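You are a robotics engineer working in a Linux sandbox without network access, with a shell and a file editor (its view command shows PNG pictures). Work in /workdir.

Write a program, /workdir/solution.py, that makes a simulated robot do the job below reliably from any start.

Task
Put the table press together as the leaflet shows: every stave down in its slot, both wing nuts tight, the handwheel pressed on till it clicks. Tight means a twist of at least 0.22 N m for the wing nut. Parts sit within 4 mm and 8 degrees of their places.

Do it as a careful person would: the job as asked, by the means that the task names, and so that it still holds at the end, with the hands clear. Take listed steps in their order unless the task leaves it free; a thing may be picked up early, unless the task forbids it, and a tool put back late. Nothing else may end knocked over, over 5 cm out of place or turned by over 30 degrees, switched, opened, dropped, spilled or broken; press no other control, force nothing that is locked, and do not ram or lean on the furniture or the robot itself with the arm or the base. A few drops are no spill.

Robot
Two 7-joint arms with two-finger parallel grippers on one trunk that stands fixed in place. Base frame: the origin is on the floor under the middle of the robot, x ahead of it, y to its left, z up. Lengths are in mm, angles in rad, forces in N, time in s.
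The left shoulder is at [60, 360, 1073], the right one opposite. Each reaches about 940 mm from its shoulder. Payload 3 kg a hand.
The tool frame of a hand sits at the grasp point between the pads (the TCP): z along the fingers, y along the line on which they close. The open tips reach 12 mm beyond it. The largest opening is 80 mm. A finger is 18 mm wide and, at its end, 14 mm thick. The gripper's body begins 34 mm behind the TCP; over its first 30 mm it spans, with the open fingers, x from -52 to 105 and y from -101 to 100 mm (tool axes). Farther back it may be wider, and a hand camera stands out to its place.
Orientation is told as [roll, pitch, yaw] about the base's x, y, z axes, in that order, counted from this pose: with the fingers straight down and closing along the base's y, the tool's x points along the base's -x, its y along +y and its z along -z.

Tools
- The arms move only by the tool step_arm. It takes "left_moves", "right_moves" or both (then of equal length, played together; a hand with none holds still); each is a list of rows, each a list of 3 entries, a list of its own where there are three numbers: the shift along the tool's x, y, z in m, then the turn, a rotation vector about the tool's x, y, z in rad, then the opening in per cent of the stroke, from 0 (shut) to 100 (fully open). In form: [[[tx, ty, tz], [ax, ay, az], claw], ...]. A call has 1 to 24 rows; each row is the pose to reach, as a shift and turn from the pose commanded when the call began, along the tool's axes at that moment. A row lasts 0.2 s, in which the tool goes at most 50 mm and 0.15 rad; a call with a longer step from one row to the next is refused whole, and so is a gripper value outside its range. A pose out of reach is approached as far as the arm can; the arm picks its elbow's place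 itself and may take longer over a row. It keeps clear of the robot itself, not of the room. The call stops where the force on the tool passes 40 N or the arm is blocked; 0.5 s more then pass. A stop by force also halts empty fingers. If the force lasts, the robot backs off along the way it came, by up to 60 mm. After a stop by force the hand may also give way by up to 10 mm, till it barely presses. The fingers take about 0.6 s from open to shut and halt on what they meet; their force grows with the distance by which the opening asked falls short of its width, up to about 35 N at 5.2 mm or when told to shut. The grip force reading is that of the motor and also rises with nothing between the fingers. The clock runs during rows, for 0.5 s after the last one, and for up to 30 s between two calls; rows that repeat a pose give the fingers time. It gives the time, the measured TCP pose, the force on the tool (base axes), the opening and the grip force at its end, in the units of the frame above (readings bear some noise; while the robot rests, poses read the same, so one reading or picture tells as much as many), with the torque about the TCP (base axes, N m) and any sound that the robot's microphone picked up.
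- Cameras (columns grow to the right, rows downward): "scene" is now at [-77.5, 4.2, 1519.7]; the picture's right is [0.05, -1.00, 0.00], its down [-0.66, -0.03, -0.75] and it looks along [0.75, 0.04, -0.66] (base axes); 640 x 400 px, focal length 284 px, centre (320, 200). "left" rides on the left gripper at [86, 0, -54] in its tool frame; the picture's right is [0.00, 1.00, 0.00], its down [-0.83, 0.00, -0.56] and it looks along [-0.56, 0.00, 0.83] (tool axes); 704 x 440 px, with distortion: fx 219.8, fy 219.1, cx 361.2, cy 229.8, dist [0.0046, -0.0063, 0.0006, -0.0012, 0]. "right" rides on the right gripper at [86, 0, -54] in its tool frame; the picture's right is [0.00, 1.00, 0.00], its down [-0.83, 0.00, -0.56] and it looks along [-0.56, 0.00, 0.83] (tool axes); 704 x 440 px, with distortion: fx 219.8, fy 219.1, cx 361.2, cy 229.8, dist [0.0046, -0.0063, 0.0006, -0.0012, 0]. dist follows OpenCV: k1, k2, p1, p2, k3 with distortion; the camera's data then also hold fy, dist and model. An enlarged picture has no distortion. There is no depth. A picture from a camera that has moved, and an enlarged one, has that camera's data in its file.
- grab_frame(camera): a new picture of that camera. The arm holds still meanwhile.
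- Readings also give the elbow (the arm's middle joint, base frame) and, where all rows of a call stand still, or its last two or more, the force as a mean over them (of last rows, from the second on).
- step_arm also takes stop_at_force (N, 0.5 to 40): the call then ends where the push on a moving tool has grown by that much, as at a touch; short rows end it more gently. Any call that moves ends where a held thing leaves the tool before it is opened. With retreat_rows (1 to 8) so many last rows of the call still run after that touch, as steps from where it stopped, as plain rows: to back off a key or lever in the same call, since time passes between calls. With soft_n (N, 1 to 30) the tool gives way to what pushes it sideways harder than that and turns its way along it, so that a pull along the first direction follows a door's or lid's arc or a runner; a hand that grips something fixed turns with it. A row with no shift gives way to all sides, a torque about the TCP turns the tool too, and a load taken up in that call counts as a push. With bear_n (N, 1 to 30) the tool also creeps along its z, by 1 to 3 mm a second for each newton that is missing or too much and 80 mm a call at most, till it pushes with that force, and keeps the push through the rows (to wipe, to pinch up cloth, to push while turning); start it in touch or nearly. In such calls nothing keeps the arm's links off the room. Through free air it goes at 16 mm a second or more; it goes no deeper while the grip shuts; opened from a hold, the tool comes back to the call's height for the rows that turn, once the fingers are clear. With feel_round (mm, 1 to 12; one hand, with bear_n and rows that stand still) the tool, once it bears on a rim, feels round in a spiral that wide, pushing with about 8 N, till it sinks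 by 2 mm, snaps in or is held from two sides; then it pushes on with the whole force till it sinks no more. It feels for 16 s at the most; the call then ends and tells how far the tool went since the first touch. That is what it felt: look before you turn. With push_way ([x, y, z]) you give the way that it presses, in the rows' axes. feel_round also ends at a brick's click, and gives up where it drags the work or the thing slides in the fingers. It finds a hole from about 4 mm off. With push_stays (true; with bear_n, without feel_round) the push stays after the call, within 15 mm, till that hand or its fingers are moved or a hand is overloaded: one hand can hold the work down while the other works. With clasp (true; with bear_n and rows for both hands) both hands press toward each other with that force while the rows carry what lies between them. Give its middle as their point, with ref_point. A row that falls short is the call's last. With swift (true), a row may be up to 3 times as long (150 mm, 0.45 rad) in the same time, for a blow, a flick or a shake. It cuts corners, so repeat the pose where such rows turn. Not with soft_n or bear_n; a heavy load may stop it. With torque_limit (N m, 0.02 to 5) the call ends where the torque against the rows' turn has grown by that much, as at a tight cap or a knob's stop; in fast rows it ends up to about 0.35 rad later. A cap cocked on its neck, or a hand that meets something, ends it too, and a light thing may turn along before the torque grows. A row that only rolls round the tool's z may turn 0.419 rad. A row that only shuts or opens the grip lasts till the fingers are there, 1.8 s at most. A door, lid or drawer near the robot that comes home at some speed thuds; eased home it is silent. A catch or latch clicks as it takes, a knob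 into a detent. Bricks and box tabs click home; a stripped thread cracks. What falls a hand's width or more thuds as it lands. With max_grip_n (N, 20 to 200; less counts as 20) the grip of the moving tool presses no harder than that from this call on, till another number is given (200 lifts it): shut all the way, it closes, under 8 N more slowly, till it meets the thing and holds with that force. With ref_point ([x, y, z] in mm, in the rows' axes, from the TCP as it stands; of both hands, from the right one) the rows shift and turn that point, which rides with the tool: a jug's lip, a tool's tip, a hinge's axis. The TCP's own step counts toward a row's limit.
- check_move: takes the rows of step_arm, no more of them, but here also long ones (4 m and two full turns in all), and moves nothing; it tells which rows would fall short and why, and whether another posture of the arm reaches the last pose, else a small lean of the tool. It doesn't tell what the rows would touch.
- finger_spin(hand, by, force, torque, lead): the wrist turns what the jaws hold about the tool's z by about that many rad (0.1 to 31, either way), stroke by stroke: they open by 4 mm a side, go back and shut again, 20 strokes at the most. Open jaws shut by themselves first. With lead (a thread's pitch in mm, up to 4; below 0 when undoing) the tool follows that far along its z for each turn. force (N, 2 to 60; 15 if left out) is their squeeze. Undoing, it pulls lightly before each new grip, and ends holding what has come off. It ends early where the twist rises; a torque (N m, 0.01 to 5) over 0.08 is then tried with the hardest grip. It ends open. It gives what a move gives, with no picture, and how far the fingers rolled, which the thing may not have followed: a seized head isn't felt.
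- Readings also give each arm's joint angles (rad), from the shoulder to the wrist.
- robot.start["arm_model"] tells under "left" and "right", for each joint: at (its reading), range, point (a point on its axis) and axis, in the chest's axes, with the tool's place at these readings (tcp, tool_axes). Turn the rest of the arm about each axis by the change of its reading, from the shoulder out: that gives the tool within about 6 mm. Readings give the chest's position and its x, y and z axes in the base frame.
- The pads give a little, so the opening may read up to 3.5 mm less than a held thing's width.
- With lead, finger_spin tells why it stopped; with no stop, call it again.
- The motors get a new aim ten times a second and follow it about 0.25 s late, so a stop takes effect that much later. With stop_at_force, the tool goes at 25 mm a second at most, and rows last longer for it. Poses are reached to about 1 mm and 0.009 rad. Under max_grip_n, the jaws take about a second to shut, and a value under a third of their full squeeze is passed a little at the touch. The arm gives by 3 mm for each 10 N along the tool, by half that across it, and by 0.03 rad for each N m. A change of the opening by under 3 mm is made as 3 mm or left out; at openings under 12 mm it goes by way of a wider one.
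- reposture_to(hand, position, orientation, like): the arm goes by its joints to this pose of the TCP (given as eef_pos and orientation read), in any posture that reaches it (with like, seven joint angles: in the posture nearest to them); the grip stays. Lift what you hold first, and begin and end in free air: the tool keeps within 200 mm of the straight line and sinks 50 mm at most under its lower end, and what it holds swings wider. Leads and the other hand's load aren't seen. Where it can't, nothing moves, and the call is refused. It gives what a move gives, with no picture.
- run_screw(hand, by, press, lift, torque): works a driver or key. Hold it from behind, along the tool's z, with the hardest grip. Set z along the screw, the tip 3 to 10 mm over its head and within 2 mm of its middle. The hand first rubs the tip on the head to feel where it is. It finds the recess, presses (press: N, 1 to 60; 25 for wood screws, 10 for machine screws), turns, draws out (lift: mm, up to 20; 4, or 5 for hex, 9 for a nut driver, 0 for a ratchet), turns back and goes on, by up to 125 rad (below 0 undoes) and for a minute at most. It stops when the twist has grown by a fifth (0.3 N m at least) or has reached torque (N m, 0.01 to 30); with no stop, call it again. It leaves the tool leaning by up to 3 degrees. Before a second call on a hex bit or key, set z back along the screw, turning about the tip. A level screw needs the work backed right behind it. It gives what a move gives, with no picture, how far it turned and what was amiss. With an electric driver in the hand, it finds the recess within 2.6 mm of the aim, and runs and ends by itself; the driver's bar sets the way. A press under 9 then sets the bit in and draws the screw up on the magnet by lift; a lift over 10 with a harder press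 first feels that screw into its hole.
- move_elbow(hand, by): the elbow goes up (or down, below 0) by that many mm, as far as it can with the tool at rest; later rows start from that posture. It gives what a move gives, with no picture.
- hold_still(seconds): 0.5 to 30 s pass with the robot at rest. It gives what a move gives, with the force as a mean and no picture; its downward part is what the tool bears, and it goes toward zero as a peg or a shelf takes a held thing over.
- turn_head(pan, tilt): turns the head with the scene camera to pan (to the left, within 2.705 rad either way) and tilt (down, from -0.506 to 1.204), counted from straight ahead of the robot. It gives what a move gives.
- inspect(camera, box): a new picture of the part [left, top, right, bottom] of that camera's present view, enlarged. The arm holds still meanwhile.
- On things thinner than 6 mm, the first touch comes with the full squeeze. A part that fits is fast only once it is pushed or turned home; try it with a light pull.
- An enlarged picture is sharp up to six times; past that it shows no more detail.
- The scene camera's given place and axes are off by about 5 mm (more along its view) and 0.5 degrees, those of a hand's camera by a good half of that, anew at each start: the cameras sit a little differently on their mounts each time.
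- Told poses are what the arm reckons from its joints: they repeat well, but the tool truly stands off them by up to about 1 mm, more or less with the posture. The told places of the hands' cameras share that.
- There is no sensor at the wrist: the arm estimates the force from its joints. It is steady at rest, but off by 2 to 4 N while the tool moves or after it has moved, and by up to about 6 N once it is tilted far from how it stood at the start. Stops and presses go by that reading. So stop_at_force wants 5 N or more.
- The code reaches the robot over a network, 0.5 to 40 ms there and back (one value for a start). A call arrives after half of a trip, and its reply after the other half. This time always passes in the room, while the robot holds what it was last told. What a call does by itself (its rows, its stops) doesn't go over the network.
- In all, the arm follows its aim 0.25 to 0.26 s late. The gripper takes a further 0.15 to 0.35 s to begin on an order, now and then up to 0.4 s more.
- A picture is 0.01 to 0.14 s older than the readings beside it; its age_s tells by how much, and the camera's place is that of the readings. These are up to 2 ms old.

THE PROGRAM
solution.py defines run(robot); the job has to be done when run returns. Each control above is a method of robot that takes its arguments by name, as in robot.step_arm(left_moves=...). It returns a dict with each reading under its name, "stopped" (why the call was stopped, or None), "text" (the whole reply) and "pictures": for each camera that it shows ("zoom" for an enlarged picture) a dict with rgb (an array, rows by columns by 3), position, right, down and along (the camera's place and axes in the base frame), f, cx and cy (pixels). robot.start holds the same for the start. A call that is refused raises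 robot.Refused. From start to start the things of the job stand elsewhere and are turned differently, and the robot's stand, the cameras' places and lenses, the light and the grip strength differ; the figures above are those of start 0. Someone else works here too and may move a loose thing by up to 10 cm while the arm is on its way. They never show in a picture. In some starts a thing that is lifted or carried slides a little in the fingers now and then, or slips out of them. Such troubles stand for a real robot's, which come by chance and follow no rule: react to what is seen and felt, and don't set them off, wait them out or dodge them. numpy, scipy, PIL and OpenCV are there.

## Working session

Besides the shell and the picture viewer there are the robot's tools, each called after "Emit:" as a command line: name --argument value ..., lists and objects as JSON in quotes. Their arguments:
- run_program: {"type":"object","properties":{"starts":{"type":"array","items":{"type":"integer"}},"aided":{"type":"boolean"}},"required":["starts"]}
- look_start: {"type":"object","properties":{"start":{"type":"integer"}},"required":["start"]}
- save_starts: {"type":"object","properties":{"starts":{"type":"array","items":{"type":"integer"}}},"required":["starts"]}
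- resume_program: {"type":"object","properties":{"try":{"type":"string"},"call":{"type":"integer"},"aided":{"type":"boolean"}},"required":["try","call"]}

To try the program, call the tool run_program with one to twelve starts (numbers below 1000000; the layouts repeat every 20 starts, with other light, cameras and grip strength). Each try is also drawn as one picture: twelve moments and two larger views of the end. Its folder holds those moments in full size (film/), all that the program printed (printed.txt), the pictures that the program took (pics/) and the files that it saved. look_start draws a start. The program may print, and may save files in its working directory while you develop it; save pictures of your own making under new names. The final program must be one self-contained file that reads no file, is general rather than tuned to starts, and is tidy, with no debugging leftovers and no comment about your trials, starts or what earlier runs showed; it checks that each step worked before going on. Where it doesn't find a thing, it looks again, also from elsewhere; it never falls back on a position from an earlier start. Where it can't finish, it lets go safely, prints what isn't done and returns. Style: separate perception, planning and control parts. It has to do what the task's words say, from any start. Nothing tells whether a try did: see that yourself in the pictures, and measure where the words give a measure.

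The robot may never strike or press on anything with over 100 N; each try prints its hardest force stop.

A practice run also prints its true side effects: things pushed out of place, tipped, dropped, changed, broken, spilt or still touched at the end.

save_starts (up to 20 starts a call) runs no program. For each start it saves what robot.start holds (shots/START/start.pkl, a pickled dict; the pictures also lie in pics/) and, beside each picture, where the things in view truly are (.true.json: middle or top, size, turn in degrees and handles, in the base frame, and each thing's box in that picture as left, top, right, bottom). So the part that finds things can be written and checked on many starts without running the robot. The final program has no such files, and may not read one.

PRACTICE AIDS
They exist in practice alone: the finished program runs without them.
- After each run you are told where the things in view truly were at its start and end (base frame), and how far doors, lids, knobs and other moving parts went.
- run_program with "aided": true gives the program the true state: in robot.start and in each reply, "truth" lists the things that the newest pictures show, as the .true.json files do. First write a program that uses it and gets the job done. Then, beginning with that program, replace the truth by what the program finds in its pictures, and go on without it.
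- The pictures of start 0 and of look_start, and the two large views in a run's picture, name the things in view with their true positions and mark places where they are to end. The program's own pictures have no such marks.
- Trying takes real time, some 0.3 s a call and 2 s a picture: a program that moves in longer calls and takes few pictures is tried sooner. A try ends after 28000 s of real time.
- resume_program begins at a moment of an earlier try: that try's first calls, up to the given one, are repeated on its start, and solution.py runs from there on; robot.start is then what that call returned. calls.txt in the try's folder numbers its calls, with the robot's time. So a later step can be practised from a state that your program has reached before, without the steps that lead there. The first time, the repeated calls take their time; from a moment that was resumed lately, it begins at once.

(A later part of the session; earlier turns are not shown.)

View /tmp/a.png

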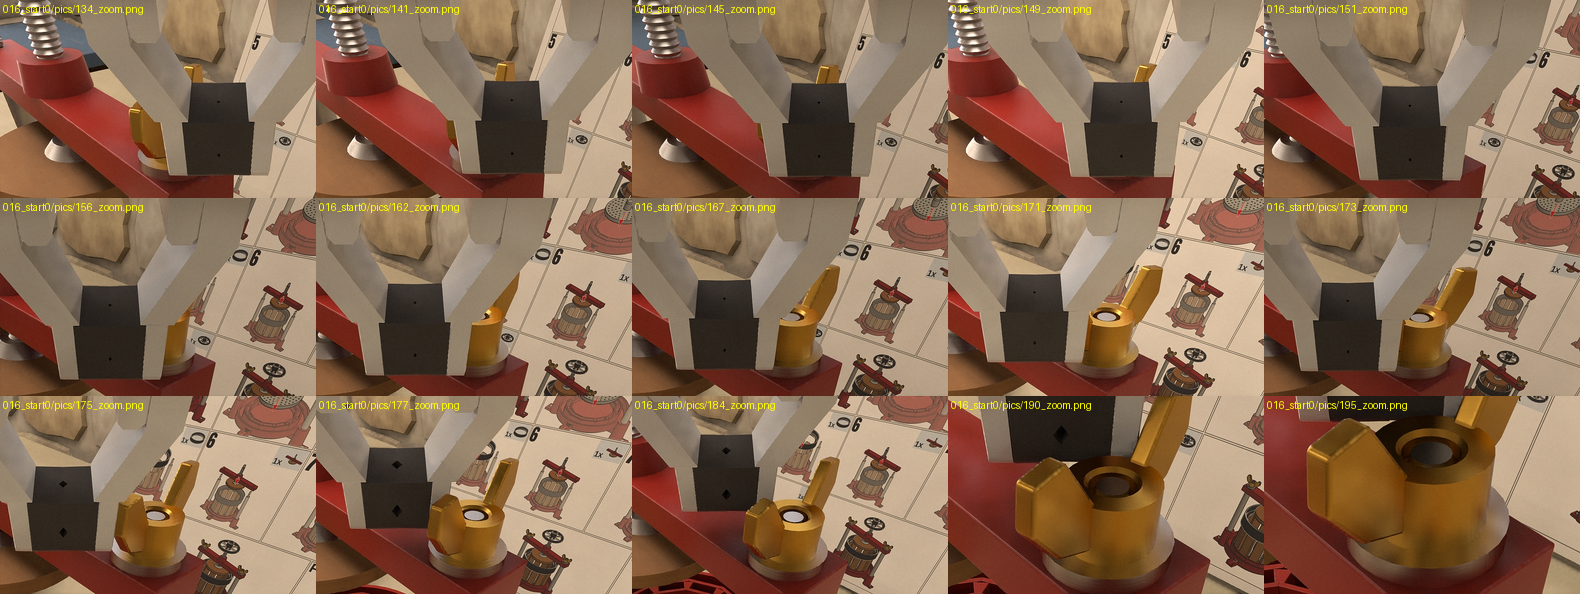

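```bash
cd /workdir; ls; ls src dev runs; wc -l src/*.py; cat src/a_geometry.py
```

```text
dev
pics
runs
shots
solution.py
src
start0
dev:
base.py
build.py
hooks.py
layouts.py
m_base.py
m_base2.py
m_parts.py
m_parts2.py
m_parts3.py
measure.py
mont.py
tools.py
viz.py
x1.py
x2.py
x3.py
x4.py
x4lib.py
x5.py
x6.py
x6lib.py
x7.py

runs:
002_start1
003_start0
004_start0
005_start0
006_start0
007_start0
008_start0
009_start0
010_start0
011_start0
012_start0
013_start0
014_start0
015_start0
016_start0

src:
a_geometry.py
b_perception.py
c_planning.py
d_control.py
  379 src/a_geometry.py
  216 src/b_perception.py
  287 src/c_planning.py
  101 src/d_control.py
  983 total
"""Put the table press together as its leaflet shows.

The file has five parts: geometry (poses and models of the parts), perception,
planning, control, and the job itself.  Lengths are in mm, angles in rad.
"""
import math
from dataclasses import dataclass, field
from functools import cached_property, lru_cache
from itertools import product

import cv2
import numpy as np
from scipy.spatial.distance import cdist
from scipy.spatial.transform import Rotation

# =============================================================================
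# Geometry: poses, and models of the parts
# =============================================================================

TABLE = 740.0
FINGERS_DOWN = np.diag([-1.0, 1.0, -1.0])
UP = np.array([0.0, 0.0, 1.0])
DEG = math.pi / 180


def turn(axis, angle):
    return Rotation.from_rotvec(np.eye(3)["xyz".index(axis)] * angle).as_matrix()


def pose(position=(0, 0, 0), rotation=None):
    result = np.eye(4)
    result[:3, 3] = position
    if rotation is not None:
        result[:3, :3] = rotation
    return result


def upright(x=0.0, y=0.0, z=0.0, yaw=0.0):
    return pose((x, y, z), turn("z", yaw))


def tool_pose(position, yaw, tilt=0.0):
    """A tool that closes level; with tilt > 0 its camera's side hangs low."""
    return pose(position, turn("z", yaw) @ turn("y", -tilt) @ FINGERS_DOWN)


def shifted(at, by):
    return pose(at[:3, 3] + by, at[:3, :3])


def raised(at, by):
    return shifted(at, UP * by)


def inverse(at):
    return pose(-at[:3, :3].T @ at[:3, 3], at[:3, :3].T)


def carry(at, points):
    return points @ at[:3, :3].T + at[:3, 3]


def yaw_of(at):
    return math.atan2(at[1, 0], at[0, 0])


def lean_of(at):
    return math.acos(np.clip(at[2, 2], -1, 1))


def angle_between(a, b):
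    return Rotation.from_matrix(a[:3, :3].T @ b[:3, :3]).magnitude()


def gap_between(a, b):
    return float(np.linalg.norm(a[:3, 3] - b[:3, 3]))


def wrap(angle, period=2 * math.pi):
    return (angle + period / 2) % period - period / 2


def unit(vectors):
    return vectors / np.maximum(np.linalg.norm(vectors, axis=-1, keepdims=True), 1e-9)


class Shape:
    """What a camera sees of a part (edges, hiding solids) and what a hand can hit (balls).

    An edge point has a place, a direction and a radius: with a radius it stands
    for one side of the outline of a rod around that point.  A solid has a middle,
    half sizes, a yaw and a bore: it is a box, or a tube if its bore is 0 or more.
    """

    def __init__(self, name):
        self.name = name
        self.edges = np.zeros((0, 7))
        self.solids = np.zeros((0, 8))
        self.balls = np.zeros((0, 4))

    def _add_edges(self, points, directions, rod):
        directions = np.broadcast_to(directions, points.shape)
        for radius in (rod, -rod) if rod else (0.0,):
            self.edges = np.vstack([self.edges, np.c_[points, directions, np.full(len(points), radius)]])

    def _add_balls(self, points, radius):
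        self.balls = np.vstack([self.balls, np.c_[points, np.full(len(points), radius)]])

    def line(self, a, b, count, rod=0.0):
        a, b = np.array(a, float), np.array(b, float)
        self._add_edges(np.linspace(a, b, count + 2)[1:-1], unit(b - a), rod)

    def outline(self, corners, count):
        for a, b in zip(corners, np.roll(corners, -1, 0)):
            self.line(a, b, count)

    def circle(self, centre, radius, count, rod=0.0):
        angles = (np.arange(count) + 0.3) * 2 * math.pi / count
        out = np.c_[np.cos(angles), np.sin(angles), 0 * angles]
        self._add_edges(centre + radius * out, np.cross(UP, out), rod)

    def block(self, centre, half, yaw=0.0, edges=0, pitch=8.0):
        at, half = upright(*centre, yaw), np.array(half, float)
        self.solids = np.vstack([self.solids, np.r_[centre, half, yaw, -1]])
        for k in range(3 if edges else 0):
            for u, v in ((1, 1), (1, -1), (-1, 1), (-1, -1)):
                a, b = (carry(at, np.roll([end, u, v], k) * half) for end in (1, -1))
                self.line(a, b, max(2, round(edges * math.sqrt(half[k] / half.max()))))
        if pitch:
            axes = [np.linspace(-h, h, math.ceil(2 * h / pitch) + 1) for h in half]
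            grid = np.stack(np.meshgrid(*axes), -1).reshape(-1, 3)
            rim = np.isclose(np.abs(grid), half)
            self._add_balls(carry(at, grid[np.isclose(grid[:, 2], half[2]) | (rim.sum(1) > 1)]), 0.0)

    def barrel(self, x, y, radius, low, high, bore=0.0):
        self.solids = np.vstack([self.solids, (x, y, (low + high) / 2, radius, radius, (high - low) / 2, 0, bore)])
        if radius <= 8 and high - low > 2 * radius:
            heights = np.arange(high - radius / 2, low, -5.0)
            self._add_balls(np.c_[np.tile([x, y], (len(heights), 1)), heights], radius)
            return
        rings = [(radius, z) for z in np.arange(high, low - 1e-6, -12.0)]
        rings += [(r, high) for r in np.arange(bore, radius - 5, 14.0)]
        for r, z in rings:
            angles = np.linspace(0, 2 * math.pi, math.ceil(r * 0.7) + 1, endpoint=False)
            self._add_balls(np.c_[x + r * np.cos(angles), y + r * np.sin(angles), z + 0 * angles], 0.0)

    def joined(self, parts):
        """A shape of this one with other upright ones, given as (shape, pose)."""
        whole = Shape(self.name)
        for shape, at in [(self, np.eye(4)), *parts]:
            edges, solids = shape.edges.copy(), shape.solids.copy()
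            edges[:, :3], edges[:, 3:6] = carry(at, edges[:, :3]), edges[:, 3:6] @ at[:3, :3].T
            solids[:, :3], solids[:, 6] = carry(at, solids[:, :3]), solids[:, 6] + yaw_of(at)
            whole.edges, whole.solids = np.vstack([whole.edges, edges]), np.vstack([whole.solids, solids])
        return whole

    def _in_solids(self, points):
        """The points' x, y and z in each solid's own frame, as arrays of points by solids."""
        x, y, z = (points[:, k, None] - self.solids[:, k] for k in range(3))
        cos, sin = np.cos(self.solids[:, 6]), np.sin(self.solids[:, 6])
        return np.stack([cos * x + sin * y, cos * y - sin * x, z])

    def distance(self, points):
        """How far each point lies outside the nearest solid."""
        local, half, bore = self._in_solids(points), self.solids[:, 3:6].T[:, None], self.solids[:, 7]
        beyond = np.abs(local) - half
        radius = np.hypot(local[0], local[1])
        beyond[0] = np.where(bore < 0, beyond[0], radius - half[0])
        beyond[1] = np.where(bore < 0, beyond[1], np.where(bore > 0, bore - radius, -99))
        return (np.sqrt((np.maximum(beyond, 0) ** 2).sum(0)) + np.minimum(beyond.max(0), 0)).min(1)

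    def hides(self, points, eye, skin=0.4):
        """Which of the points it hides from the eye."""
        start, half, bore = self._in_solids(points), self.solids[:, 3:6].T[:, None] - skin, self.solids[:, 7]
        way = self._in_solids(eye[None]) - start + 1e-9
        ends = np.stack([-half - start, half - start]) / way
        enter, leave = ends.min(0), ends.max(0)
        a, b, c = (way[:2] ** 2).sum(0), (start[:2] * way[:2]).sum(0), (start[:2] ** 2).sum(0)

        def within(radius):
            square = b * b - a * (c - radius ** 2)
            root = np.sqrt(np.maximum(square, 0))
            return np.where(square > 0, (-b - root) / a, 9), np.where(square > 0, (root - b) / a, -9)

        first, last = within(half[0])
        enter = np.maximum(np.maximum(enter[2], 0), np.where(bore < 0, enter[:2].max(0), first))
        leave = np.minimum(np.minimum(leave[2], 1), np.where(bore < 0, leave[:2].min(0), last))
        first, last = within(bore + skin)
        return ((leave > enter) & ((bore <= 0) | (first > enter) | (last < leave))).any(1)


# Heights in the base's frame, whose origin lies on the table; its x points away from the spout.
POST_Y, POST_SHOULDER, STUD_TOP = 102.0, 184.0, 215.0
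SLOT_RADIUS, RING_TOP, SLOT_FLOOR, PLATE_FLOOR = 62.5, 52.5, 34.5, 42.3
STAVE_HALF = np.array([12.5, 4.5, 50.0])
HOOP_LEDGE, BEAM_LOW, BEAM_HIGH, SPINDLE_TOP = 14.0, 26.0, 42.0, 114.0
RACK_FLOOR, RACK_TOP, RACK_PITCH = 8.0, 25.0, 46.0
PEG_TOP, WASHER_HEIGHT = 20.0, 4.0


def base_shape():
    shape = Shape("base")
    for k in range(12):
        at = upright(z=RING_TOP, yaw=k * 30 * DEG)
        shape.outline(carry(at, np.array([[57.55, -13, 0], [57.55, 13, 0], [67.45, 13, 0], [67.45, -13, 0]])), 3)
        for r in (54.55, 70.75):
            shape.line(carry(at, np.array([r, -0.268 * r, 0])), carry(at, np.array([r, 0.268 * r, 0])), 4)
        shape.block(carry(at, np.array([62.65, 0, -9])), (8.1, 17, 9), k * 30 * DEG, pitch=18)
    for radius in (88.9, 84.85):
        shape.circle((0, 0, 49.6), radius, 48)
    shape.barrel(0, 0, 88.9, 28, 49.6, bore=84.85)
    shape.block((-103, 0, 37), (17, 11, 6))
    for y in (-POST_Y, POST_Y):
        shape.circle((0, y, 49.6), 14, 16)
        shape.barrel(0, y, 14, 0, 49.6)
        shape.line((0, y, 50), (0, y, POST_SHOULDER), 12, rod=8)
        shape.circle((0, y, POST_SHOULDER), 8, 12)
        shape.barrel(0, y, 8, 40, POST_SHOULDER)
        shape.line((0, y, POST_SHOULDER), (0, y, STUD_TOP - 1), 6, rod=3.9)
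        shape.circle((0, y, STUD_TOP), 3, 10)
        shape.barrel(0, y, 4, POST_SHOULDER, STUD_TOP - 1)
    return shape


def stave_shape():
    shape = Shape("stave")
    shape.block((0, 0, 50), STAVE_HALF, pitch=9)
    x, y, z = STAVE_HALF - 1.2
    for u in (-1, 1):
        for v in (-1, 1):
            shape.line((u * x, v * y, 50 - z), (u * x, v * y, 50 + z), 10, rod=1.2)
            shape.line((-x, u * y, 50 + v * z), (x, u * y, 50 + v * z), 5, rod=1.2)
            shape.line((u * x, -y, 50 + v * z), (u * x, y, 50 + v * z), 4, rod=1.2)
    return shape


def rack_shape():
    shape = Shape("rack")
    shape.block((0, 0, RACK_TOP / 2), (66.6, 95, RACK_TOP / 2), edges=14, pitch=20)
    return shape


def plate_shape():
    shape = Shape("strainer plate")
    shape.circle((0, 0, 10), 53.2, 56)
    shape.circle((0, 0, 10), 9, 14)
    shape.circle((0, 0, 26), 9, 14)
    shape.circle((0, 0, 28), 7, 12)
    shape.line((0, 0, 10), (0, 0, 26), 5, rod=9)
    shape.barrel(0, 0, 53.2, 0, 10)
    shape.barrel(0, 0, 9, 10, 26)
    return shape


def hoop_shape():
    shape = Shape("hoop")
    for radius, z in ((75.2, 31), (75.2, 0), (60.3, 17)):
        shape.circle((0, 0, z), radius, 56)
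    shape.barrel(0, 0, 75.2, 0, 31, bore=73.5)
    shape.barrel(0, 0, 74, HOOP_LEDGE, 17, bore=60.3)
    return shape


def head_shape():
    shape = Shape("press head")
    shape.block((0, 0, (BEAM_LOW + BEAM_HIGH) / 2), (14, 117.9, (BEAM_HIGH - BEAM_LOW) / 2), edges=20)
    for y in (-POST_Y, POST_Y):
        shape.circle((0, y, BEAM_HIGH), 4.6, 12)
    shape.circle((0, 0, 10), 52, 32)
    shape.barrel(0, 0, 52, 0, 10)
    shape.circle((0, 0, 56), 15, 16)
    shape.barrel(0, 0, 15, BEAM_HIGH, 56)
    shape.barrel(0, 0, 6.5, 56, 100)
    shape.line((0, 0, 100), (0, 0, 113), 5, rod=5)
    shape.circle((0, 0, SPINDLE_TOP), 3.8, 8)
    shape.barrel(0, 0, 5, 100, SPINDLE_TOP - 1)
    return shape


def board_shape():
    shape = Shape("board")
    shape.block((0, 0, 6), (64.7, 61.5, 6), edges=14, pitch=20)
    return shape


def washer_shape():
    shape = Shape("washer")
    for radius, z, count in ((13, WASHER_HEIGHT, 32), (13, 0, 32), (5.1, WASHER_HEIGHT, 16)):
        shape.circle((0, 0, z), radius, count)
    shape.barrel(0, 0, 13, 0, WASHER_HEIGHT, bore=4.5)
    return shape


def nut_shape():
    """The wings lie along x."""
    shape = Shape("wing nut")
    for radius, z, count in ((9, 12, 20), (9, 0, 20), (5.1, 12, 16)):
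        shape.circle((0, 0, z), radius, count)
    shape.line((0, 0, 0), (0, 0, 12), 4, rod=9)
    shape.barrel(0, 0, 9, 0, 12)
    wing = np.array([[9, 2.9], [16.8, 6.2], [23.1, 14.6], [21.3, 22.6], [14.8, 22.6], [9, 13]])
    for side in (-1, 1):
        for y in (-1.7, 1.7):
            corners = np.c_[side * wing[:, 0], np.full(len(wing), y), wing[:, 1]]
            for a, b in zip(corners, corners[1:]):
                shape.line(a, b, 3)
        shape.block((side * 14, 0, 11), (5, 1.7, 4), pitch=0)
        shape.block((side * 18, 0, 17.5), (3.5, 1.7, 5), pitch=5)
    return shape


def wheel_shape():
    shape = Shape("handwheel")
    shape.circle((0, 0, 6.2), 40, 40, rod=4.8)
    shape.barrel(0, 0, 43, 3, 9.5, bore=37)
    shape.circle((0, 0, 30), 10.9, 16)
    shape.line((0, 0, 12), (0, 0, 28), 6, rod=13.1)
    shape.barrel(0, 0, 13, 0, 28)
    for k in range(6):
        at = upright(z=6.8, yaw=k * 60 * DEG)
        shape.line(carry(at, np.array([15, 0, 0])), carry(at, np.array([34, 0, 0])), 3, rod=2.8)
    return shape


BASE, STAVE, RACK, PLATE, HOOP = base_shape(), stave_shape(), rack_shape(), plate_shape(), hoop_shape()
HEAD, BOARD, WASHER, NUT, WHEEL = head_shape(), board_shape(), washer_shape(), nut_shape(), wheel_shape()

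RACK_PLACES = [upright(RACK_PITCH * i, RACK_PITCH * j, RACK_FLOOR)
               for i in (-1, 0, 1) for j in (-1.5, -0.5, 0.5, 1.5)]
WASHER_PEGS = [upright(-35, y, PEG_TOP) for y in (32, -32)]
NUT_PEGS = [upright(35, y, PEG_TOP, 90 * DEG) for y in (32, -32)]


def slot_place(bearing):
    """A stave's pose in the slot at this bearing (degrees, 0 is opposite the spout)."""
    return upright(yaw=bearing * DEG) @ upright(SLOT_RADIUS, 0, SLOT_FLOOR, 90 * DEG)


@dataclass(eq=False)
class Thing:
    shape: Shape
    at: np.ndarray
    fitted: bool = False

    @property
    def place(self):
        return self.at[:3, 3]

    def balls(self):
        return np.c_[carry(self.at, self.shape.balls[:, :3]), self.shape.balls[:, 3]]


@lru_cache(maxsize=None)
def hand_shape(opening):
    """The gripper with the arm's last link, in the tool's frame."""
    boxes = [
        ((-20, -102, -52), (20, 102, -34)),         # the body, in three tiers
        ((-25, -104, -72), (25, 104, -52)),
        ((-32, -104, -102), (32, 104, -72)),
        ((-52, -17, -82), (-19, 17, -40)),          # the box on its back
        ((20, -6, -100), (80, 6, -66)),             # the camera's stalk
        ((76, -13, -84), (107, 13, -48)),           # the camera
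        ((-40, -105, -148), (40, 105, -102)),       # cable and handle
        ((-45, -45, -255), (45, 45, -102)),         # the last link
    ]
    for x, inner, outer, back, front in ((9, 0, 14, -8, 12), (9.5, 6, 21, -16, -8), (10.5, 13, 25, -34, -16)):
        near, far = opening / 2 + inner, opening / 2 + outer
        boxes += [((-x, near, back), (x, far, front)), ((-x, -far, back), (x, -near, front))]
    shape = Shape("hand")
    for low, high in np.array(boxes, float):
        shape.block((low + high) / 2, (high - low) / 2, pitch=500)
    return shape


@lru_cache(maxsize=None)
def fingers_shape(opening):
    shape = Shape("fingers")
    shape.solids = hand_shape(opening).solids[-6:] + (0, 0, 0, 1, 1, 1, 0, 0)
    return shape
```

```bash
cd /workdir; cat src/b_perception.py src/d_control.py
```

```text
# =============================================================================
# Perception: models are laid over enlarged pictures, edge on edge
# =============================================================================

CAMERA_IN_TOOL = pose((86, 0, -54), Rotation.from_matrix(
    np.c_[(0, 1, 0), (-0.8268, 0, -0.5625), (-0.5625, 0, 0.8268)]).as_matrix())
ANGLE_BINS = 8


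def camera_pose(picture):
    axes = np.c_[picture["right"], picture["down"], picture["along"]]
    return pose(picture["position"], Rotation.from_matrix(axes).as_matrix())


class View:
    """A picture, the place of its camera, and the things that may hide others in it."""

    def __init__(self, picture, mount, screens):
        self.told = camera_pose(picture)
        self.at = self.told @ mount
        self.focal = picture["f"]
        self.centre = np.array([picture["cx"], picture["cy"]]) - 0.5
        self.image = cv2.GaussianBlur(picture["rgb"].astype(np.float32), (0, 0), 1.0)
        self.size = np.array(self.image.shape[1::-1])
        self.screens = screens

    def project(self, points):
        local = (points - self.at[:3, 3]) @ self.at[:3, :3]
        return local[..., :2] / np.maximum(local[..., 2:], 1.0) * self.focal + self.centre

    def holds(self, pixels, border=4):
        return ((pixels > border) & (pixels < self.size - border)).all(-1)

    def pixels_per_mm(self, point):
        return self.focal / max((point - self.at[:3, 3]) @ self.at[:3, 2], 1.0)

    def unhidden(self, points, things):
        eye = self.at[:3, 3]
        free = np.ones(len(points), bool)
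        for thing in things:
            back = inverse(thing.at)
            free &= ~thing.shape.hides(carry(back, points), carry(back, eye))
        return free

    def edges_of(self, thing, at):
        """Points and directions of the edges that the camera would see with the thing at this pose."""
        points, ways, rods = np.split(thing.shape.edges, [3, 6], 1)
        points, ways = carry(at, points), ways @ at[:3, :3].T
        points = points + rods * unit(np.cross(ways, points - self.at[:3, 3]))
        keep = self.holds(self.project(points))
        points, ways = points[keep], ways[keep]
        keep = self.unhidden(points, [Thing(thing.shape, at)] + [t for t in self.screens if t is not thing])
        return points[keep], ways[keep]

    @cached_property
    def slopes(self):
        """For each of several directions, how clearly an edge runs that way at each pixel."""
        dx, dy = (cv2.Sobel(self.image, cv2.CV_32F, k, 1 - k) / 4 for k in (1, 0))
        xx, yy, xy = (dx * dx).sum(2), (dy * dy).sum(2), (dx * dy).sum(2)
        power = np.hypot(xx - yy, 2 * xy) + 1e-6
        clear = power / (power + self.faint ** 2 * 4)
        angles = np.arange(ANGLE_BINS) * 2 * math.pi / ANGLE_BINS
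        return [clear * np.maximum(((yy - xx) * math.cos(a) - 2 * xy * math.sin(a)) / power, 0) ** 3
                for a in angles]

    @cached_property
    def faint(self):
        """The step in colour over two pixels below which an edge is lost in the grain."""
        steps = np.linalg.norm(self.image[::3, 2::3] - self.image[::3, :-2:3], axis=2)
        return max(1.5, 2.0 * float(np.percentile(steps, 35)))

    def spread_slopes(self, reach):
        size = 2 * int(reach) + 1
        disc = cv2.getStructuringElement(cv2.MORPH_ELLIPSE, (size, size))
        maps = np.stack([cv2.blur(cv2.dilate(m.astype(np.float32), disc), (size, size)) for m in self.slopes])
        return np.pad(maps - 0.5 * maps.mean(0), ((0, 0), (1, 1), (1, 1)))

    def nearest_edges(self, pixels, along, reach):
        """How far to the side of each pixel the likeliest edge lies, and how strong that is."""
        across = np.c_[-along[:, 1], along[:, 0]]
        steps = np.arange(-math.ceil(reach) - 1, math.ceil(reach) + 1.1, 0.5)
        profile = 0
        for k in (-2, 0, 2):
            spots = (pixels + k * along)[:, None] + steps[:, None] * across[:, None]
            profile += cv2.remap(self.image, spots.astype(np.float32), None, cv2.INTER_LINEAR,
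                                 borderMode=cv2.BORDER_REPLICATE) / 3
        rise = np.linalg.norm(profile[:, 2:] - profile[:, :-2], axis=2)
        before, here, after, steps = rise[:, :-2], rise[:, 1:-1], rise[:, 2:], steps[2:-2]
        peaks = (here >= after) & (here > before) & (here > self.faint / 2)
        merit = peaks * np.sqrt(here) * np.exp(-0.5 * (steps / (0.6 * reach)) ** 2)
        best = np.arange(len(pixels)), merit.argmax(1)
        bend = np.minimum(before[best] - 2 * here[best] + after[best], -1e-6)
        offset = steps[best[1]] + np.clip(0.25 * (before[best] - after[best]) / bend, -0.5, 0.5)
        return offset, here[best] * peaks[best] / self.faint


@dataclass
class Match:
    """A pose found for a thing; support is the share of its visible edge points that the picture bears out."""
    at: np.ndarray
    support: float = 0.0
    count: int = 0
    strain: float = 0.0
    doubt: np.ndarray = None


def moved(at, twist, frame):
    """The pose after a shift twist[:3] and a turn twist[3:], both in the given frame."""
    return frame @ pose(twist[:3], Rotation.from_rotvec(twist[3:]).as_matrix()) @ inverse(frame) @ at


def sweep(view, thing, frame, middle, spans, keep):
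    """Tries a grid of twists around the middle one; gives the best few and the grid's half steps."""
    at = moved(thing.at, middle, frame)
    points, ways = view.edges_of(thing, at)
    if len(points) < 8:
        return [middle], np.zeros(6)
    every = math.ceil(len(points) / 160)
    local = carry(inverse(at), np.stack([points, points + ways])[:, ::every])
    arms = carry(inverse(frame), points) - middle[:3]
    levers = np.r_[1, 1, 1, np.sqrt((arms ** 2).sum(1).mean() - (arms ** 2).mean(0))]
    step = 0.8
    while np.prod(2 * np.round(spans * levers / step) + 1) > 5000:
        step *= 1.15
    counts = np.round(spans * levers / step).astype(int)
    axes = [np.arange(-n, n + 1) * step / lever for n, lever in zip(counts, levers)]
    twists = middle + np.stack(np.meshgrid(*axes), -1).reshape(-1, 6)
    turns = frame[:3, :3] @ Rotation.from_rotvec(twists[:, 3:]).as_matrix()
    rest = carry(inverse(frame) @ thing.at, local)
    first, second = (view.project(r @ turns.transpose(0, 2, 1) + carry(frame, twists[:, None, :3])) for r in rest)
    run = second - first
    bins = np.round(np.arctan2(run[..., 1], run[..., 0]) * ANGLE_BINS / math.pi).astype(int) % ANGLE_BINS
    spots = np.clip(np.round(first).astype(int) + 1, 0, view.size + 1)
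    maps = view.spread_slopes(0.5 * step * view.pixels_per_mm(points.mean(0)))
    scores = maps[bins, spots[..., 1], spots[..., 0]].mean(1)
    best = []
    for _ in range(keep):
        best.append(twists[scores.argmax()])
        scores[(np.abs(twists - best[-1]) * levers).max(1) < 2.5 * step] = -1
        if scores.max() < 0:
            break
    return best, np.where(counts > 0, step / levers, 0) * (step > 1.6)


def edge_equations(view, thing, at, frame, reach_mm):
    """Edge offsets in pixels, their weights, and how they change with twists of the thing and the camera."""
    points, ways = view.edges_of(thing, at)
    if len(points) < 6:
        return np.zeros(0), np.zeros(0), np.zeros((0, 12))
    pixels = view.project(points)
    along = unit(view.project(points + ways) - pixels)
    reach = np.clip(reach_mm * view.pixels_per_mm(points.mean(0)), 2.0, 24.0)
    offsets, strength = view.nearest_edges(pixels, along, reach)
    weights = np.minimum(strength / 3, 1) / (1 + (offsets / (0.35 * reach)) ** 2) ** 2
    seen = carry(inverse(view.at), points)
    across = np.c_[-along[:, 1], along[:, 0]]
    pull = np.c_[across, -(across * seen[:, :2]).sum(1) / seen[:, 2]] * view.focal / seen[:, 2:]
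    push = pull @ view.at[:3, :3].T @ frame[:3, :3]
    slopes = np.c_[push, np.cross(carry(inverse(frame), points), push), -pull, -np.cross(seen, pull)]
    return offsets, weights, slopes


def refine(view, thing, frame, twist, spans, reaches=(2.0, 1.5, 1.2, 0.9, 0.7, 0.7)):
    """Draws the model's edges onto the picture's, against springs that hold it to the expected pose."""
    springs = np.diag((2 / spans) ** 2)
    for reach in reaches:
        offsets, weights, slopes = edge_equations(
            view, thing, moved(thing.at, twist, frame), shifted(frame, frame[:3, :3] @ twist[:3]), reach)
        scaled = slopes[:, :6].T * weights / 4
        stiffness = scaled @ slopes[:, :6] + springs
        twist = twist + np.linalg.solve(stiffness, scaled @ offsets - springs @ twist)
    at = moved(thing.at, twist, frame)
    weights = edge_equations(view, thing, at, frame, 1.6)[1]
    support = float(np.mean(np.minimum(weights / 0.5, 1))) if len(weights) else 0.0
    strain = float(((twist / spans) ** 2).sum())
    return Match(at, support, len(weights), strain, np.sqrt(np.diag(np.linalg.inv(stiffness))))


def match(view, thing, spans, frame=None, keep=3):
    """Finds the thing within these spans (3 shifts, 3 turns, in its own or the given frame) of its pose."""
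    frame = thing.at if frame is None else frame
    spans = np.array(spans, float)
    starts, finer = sweep(view, thing, frame, np.zeros(6), spans, keep)
    while finer.any():
        found = [sweep(view, thing, frame, start, finer, 1) for start in starts]
        starts, finer = [f[0][0] for f in found], found[0][1]
    matches = [refine(view, thing, frame, start, spans) for start in [np.zeros(6)] + starts]
    return max(matches, key=lambda m: (m.support - 0.04 * m.strain) * min(m.count, 0.8 * matches[0].count + 1))


def calibrate(views, thing):
    """From views of one fixed thing by one camera: its pose, and how the camera sits on its mount."""
    wobbles = np.zeros((len(views), 6))
    mount, at = np.zeros(6), thing.at
    springs = np.diag(np.r_[[10.0] * 3, 0.002, 0.002, 0.1, [3.0] * 3, [0.005] * 3,
                            np.tile([0.3] * 3 + [0.0007] * 3, len(views))] ** -2.0)
    starts = [match(view, thing, (9, 9, 5, 0.01, 0.01, 0.04)).at for view in views]
    for reach in (None, 1.5, 1.0, 0.7, 0.7, 0.7):
        stiffness = springs.copy()
        lean = Rotation.from_matrix(at[:3, :3]).as_rotvec()[:2]
        force = -springs @ np.r_[0, 0, 0, lean, 0, mount, wobbles.ravel()]
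        for k, view in enumerate(views):
            view.at = moved(view.told, mount + wobbles[k], view.told)
            offsets, weights, slopes = edge_equations(view, thing, at if reach else starts[k], at, reach or 0.7)
            if not reach:
                gap = inverse(at) @ starts[k]
                offsets = offsets + slopes[:, :6] @ np.r_[gap[:3, 3], Rotation.from_matrix(gap[:3, :3]).as_rotvec()]
            full = np.zeros((len(offsets), len(force)))
            full[:, :12], full[:, 12 + 6 * k:18 + 6 * k] = slopes, slopes[:, 6:]
            stiffness += (full.T * weights / 4) @ full
            force += full.T @ (weights / 4 * offsets)
        step = np.linalg.solve(stiffness, force)
        at, mount, wobbles = moved(at, step[:6], at), mount + step[6:12], wobbles + step[12:].reshape(-1, 6)
    return at, moved(np.eye(4), mount, np.eye(4))


# =============================================================================
# Control: the arms, the grippers and the cameras
# =============================================================================

class Setback(Exception):
    """A step didn't go as planned."""


class Arm:
    """One arm with its gripper and its camera."""

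    def __init__(self, body, side):
        self.body, self.side = body, side
        self.opening = 80.0
        self.mount = np.eye(4)
        self.aim = self.tool

    def reading(self, name):
        return np.array(self.body.reply[f"{self.side}_{name}"])

    @property
    def tool(self):
        rotation = Rotation.from_euler("xyz", self.reading("orientation")).as_matrix() @ FINGERS_DOWN
        return pose(self.reading("eef_pos"), rotation)

    @property
    def width(self):
        return float(self.reading("gripper_width"))

    @property
    def force(self):
        return self.reading("wrist_force")

    def rows(self, poses):
        back = inverse(self.aim)
        steps = [back @ p for p in poses]
        return {f"{self.side}_moves": [
            [(s[:3, 3] / 1000).tolist(), Rotation.from_matrix(s[:3, :3]).as_rotvec().tolist(), self.opening / 0.8]
            for s in steps]}

    def play(self, poses, **options):
        """Runs through the poses, a row each; gives the reason if it was stopped."""
        for k in range(0, len(poses), 24):
            rows = poses[k:k + 24]
            reply = self.body.call("step_arm", **self.rows(rows), **options)
            if reply["stopped"] or options.keys() & {"bear_n", "soft_n"}:
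                self.aim = self.tool
                return reply["stopped"]
            self.aim = rows[-1]
        return None

    def reaches(self, poses):
        poses = poses[::-math.ceil(len(poses) / 24)][::-1]
        reply = self.body.robot.check_move(**self.rows(poses))
        return f"{self.side} hand would fall short" not in reply

    def glide(self, *corners, pace=1.0, **options):
        return self.play(sampled(self.side, [self.aim, *corners], 48 * pace, 0.14 * pace), **options)

    def take_bearings(self):
        """In free air, draws the reckoned aim toward where the tool is read to be."""
        tool = self.tool
        far = gap_between(tool, self.aim) > 1.6 or angle_between(tool, self.aim) > 0.013
        self.aim = between(self.side, self.aim, tool, [1.0 if far else 0.2])[0]

    def bring(self, point, target):
        """Shifts the tool so that a point of its frame comes as near to the target as the motors allow."""
        self.play([shifted(self.tool, target - carry(self.tool, point))] * 2)

    def set_opening(self, opening, **options):
        self.opening = float(np.clip(opening, 0, 80))
        self.play([self.aim], **options)


class Body:
    """The robot, with its latest readings."""

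    def __init__(self, robot):
        self.robot = robot
        self.reply = dict(robot.start)
        self.arms = {side: Arm(self, side) for side in SHOULDERS}
        self.lenses = dict(robot.start["pictures"])

    def call(self, name, **arguments):
        reply = getattr(self.robot, name)(**arguments)
        self.reply.update(reply)
        return reply

    def zoom(self, camera, at, points):
        """An enlarged picture that shows these points, from a camera that stands at this pose."""
        lens = self.lenses[camera]
        size = np.array(lens["rgb"].shape[1::-1], float)
        seen = carry(inverse(at), points)
        pixels = seen[:, :2] / np.maximum(seen[:, 2:], 20) * lens["f"] + (lens["cx"], lens["cy"])
        low, high = np.clip(pixels.min(0), 0, size), np.clip(pixels.max(0), 0, size)
        half = size / 2 * np.clip(((high - low) / size).max(), 1 / 6, 0.9)
        middle = np.clip((low + high) / 2, half, size - half)
        box = np.round(np.r_[middle - half, middle + half]).astype(int).tolist()
        return self.call("inspect", camera=camera, box=box)["pictures"]["zoom"]
```

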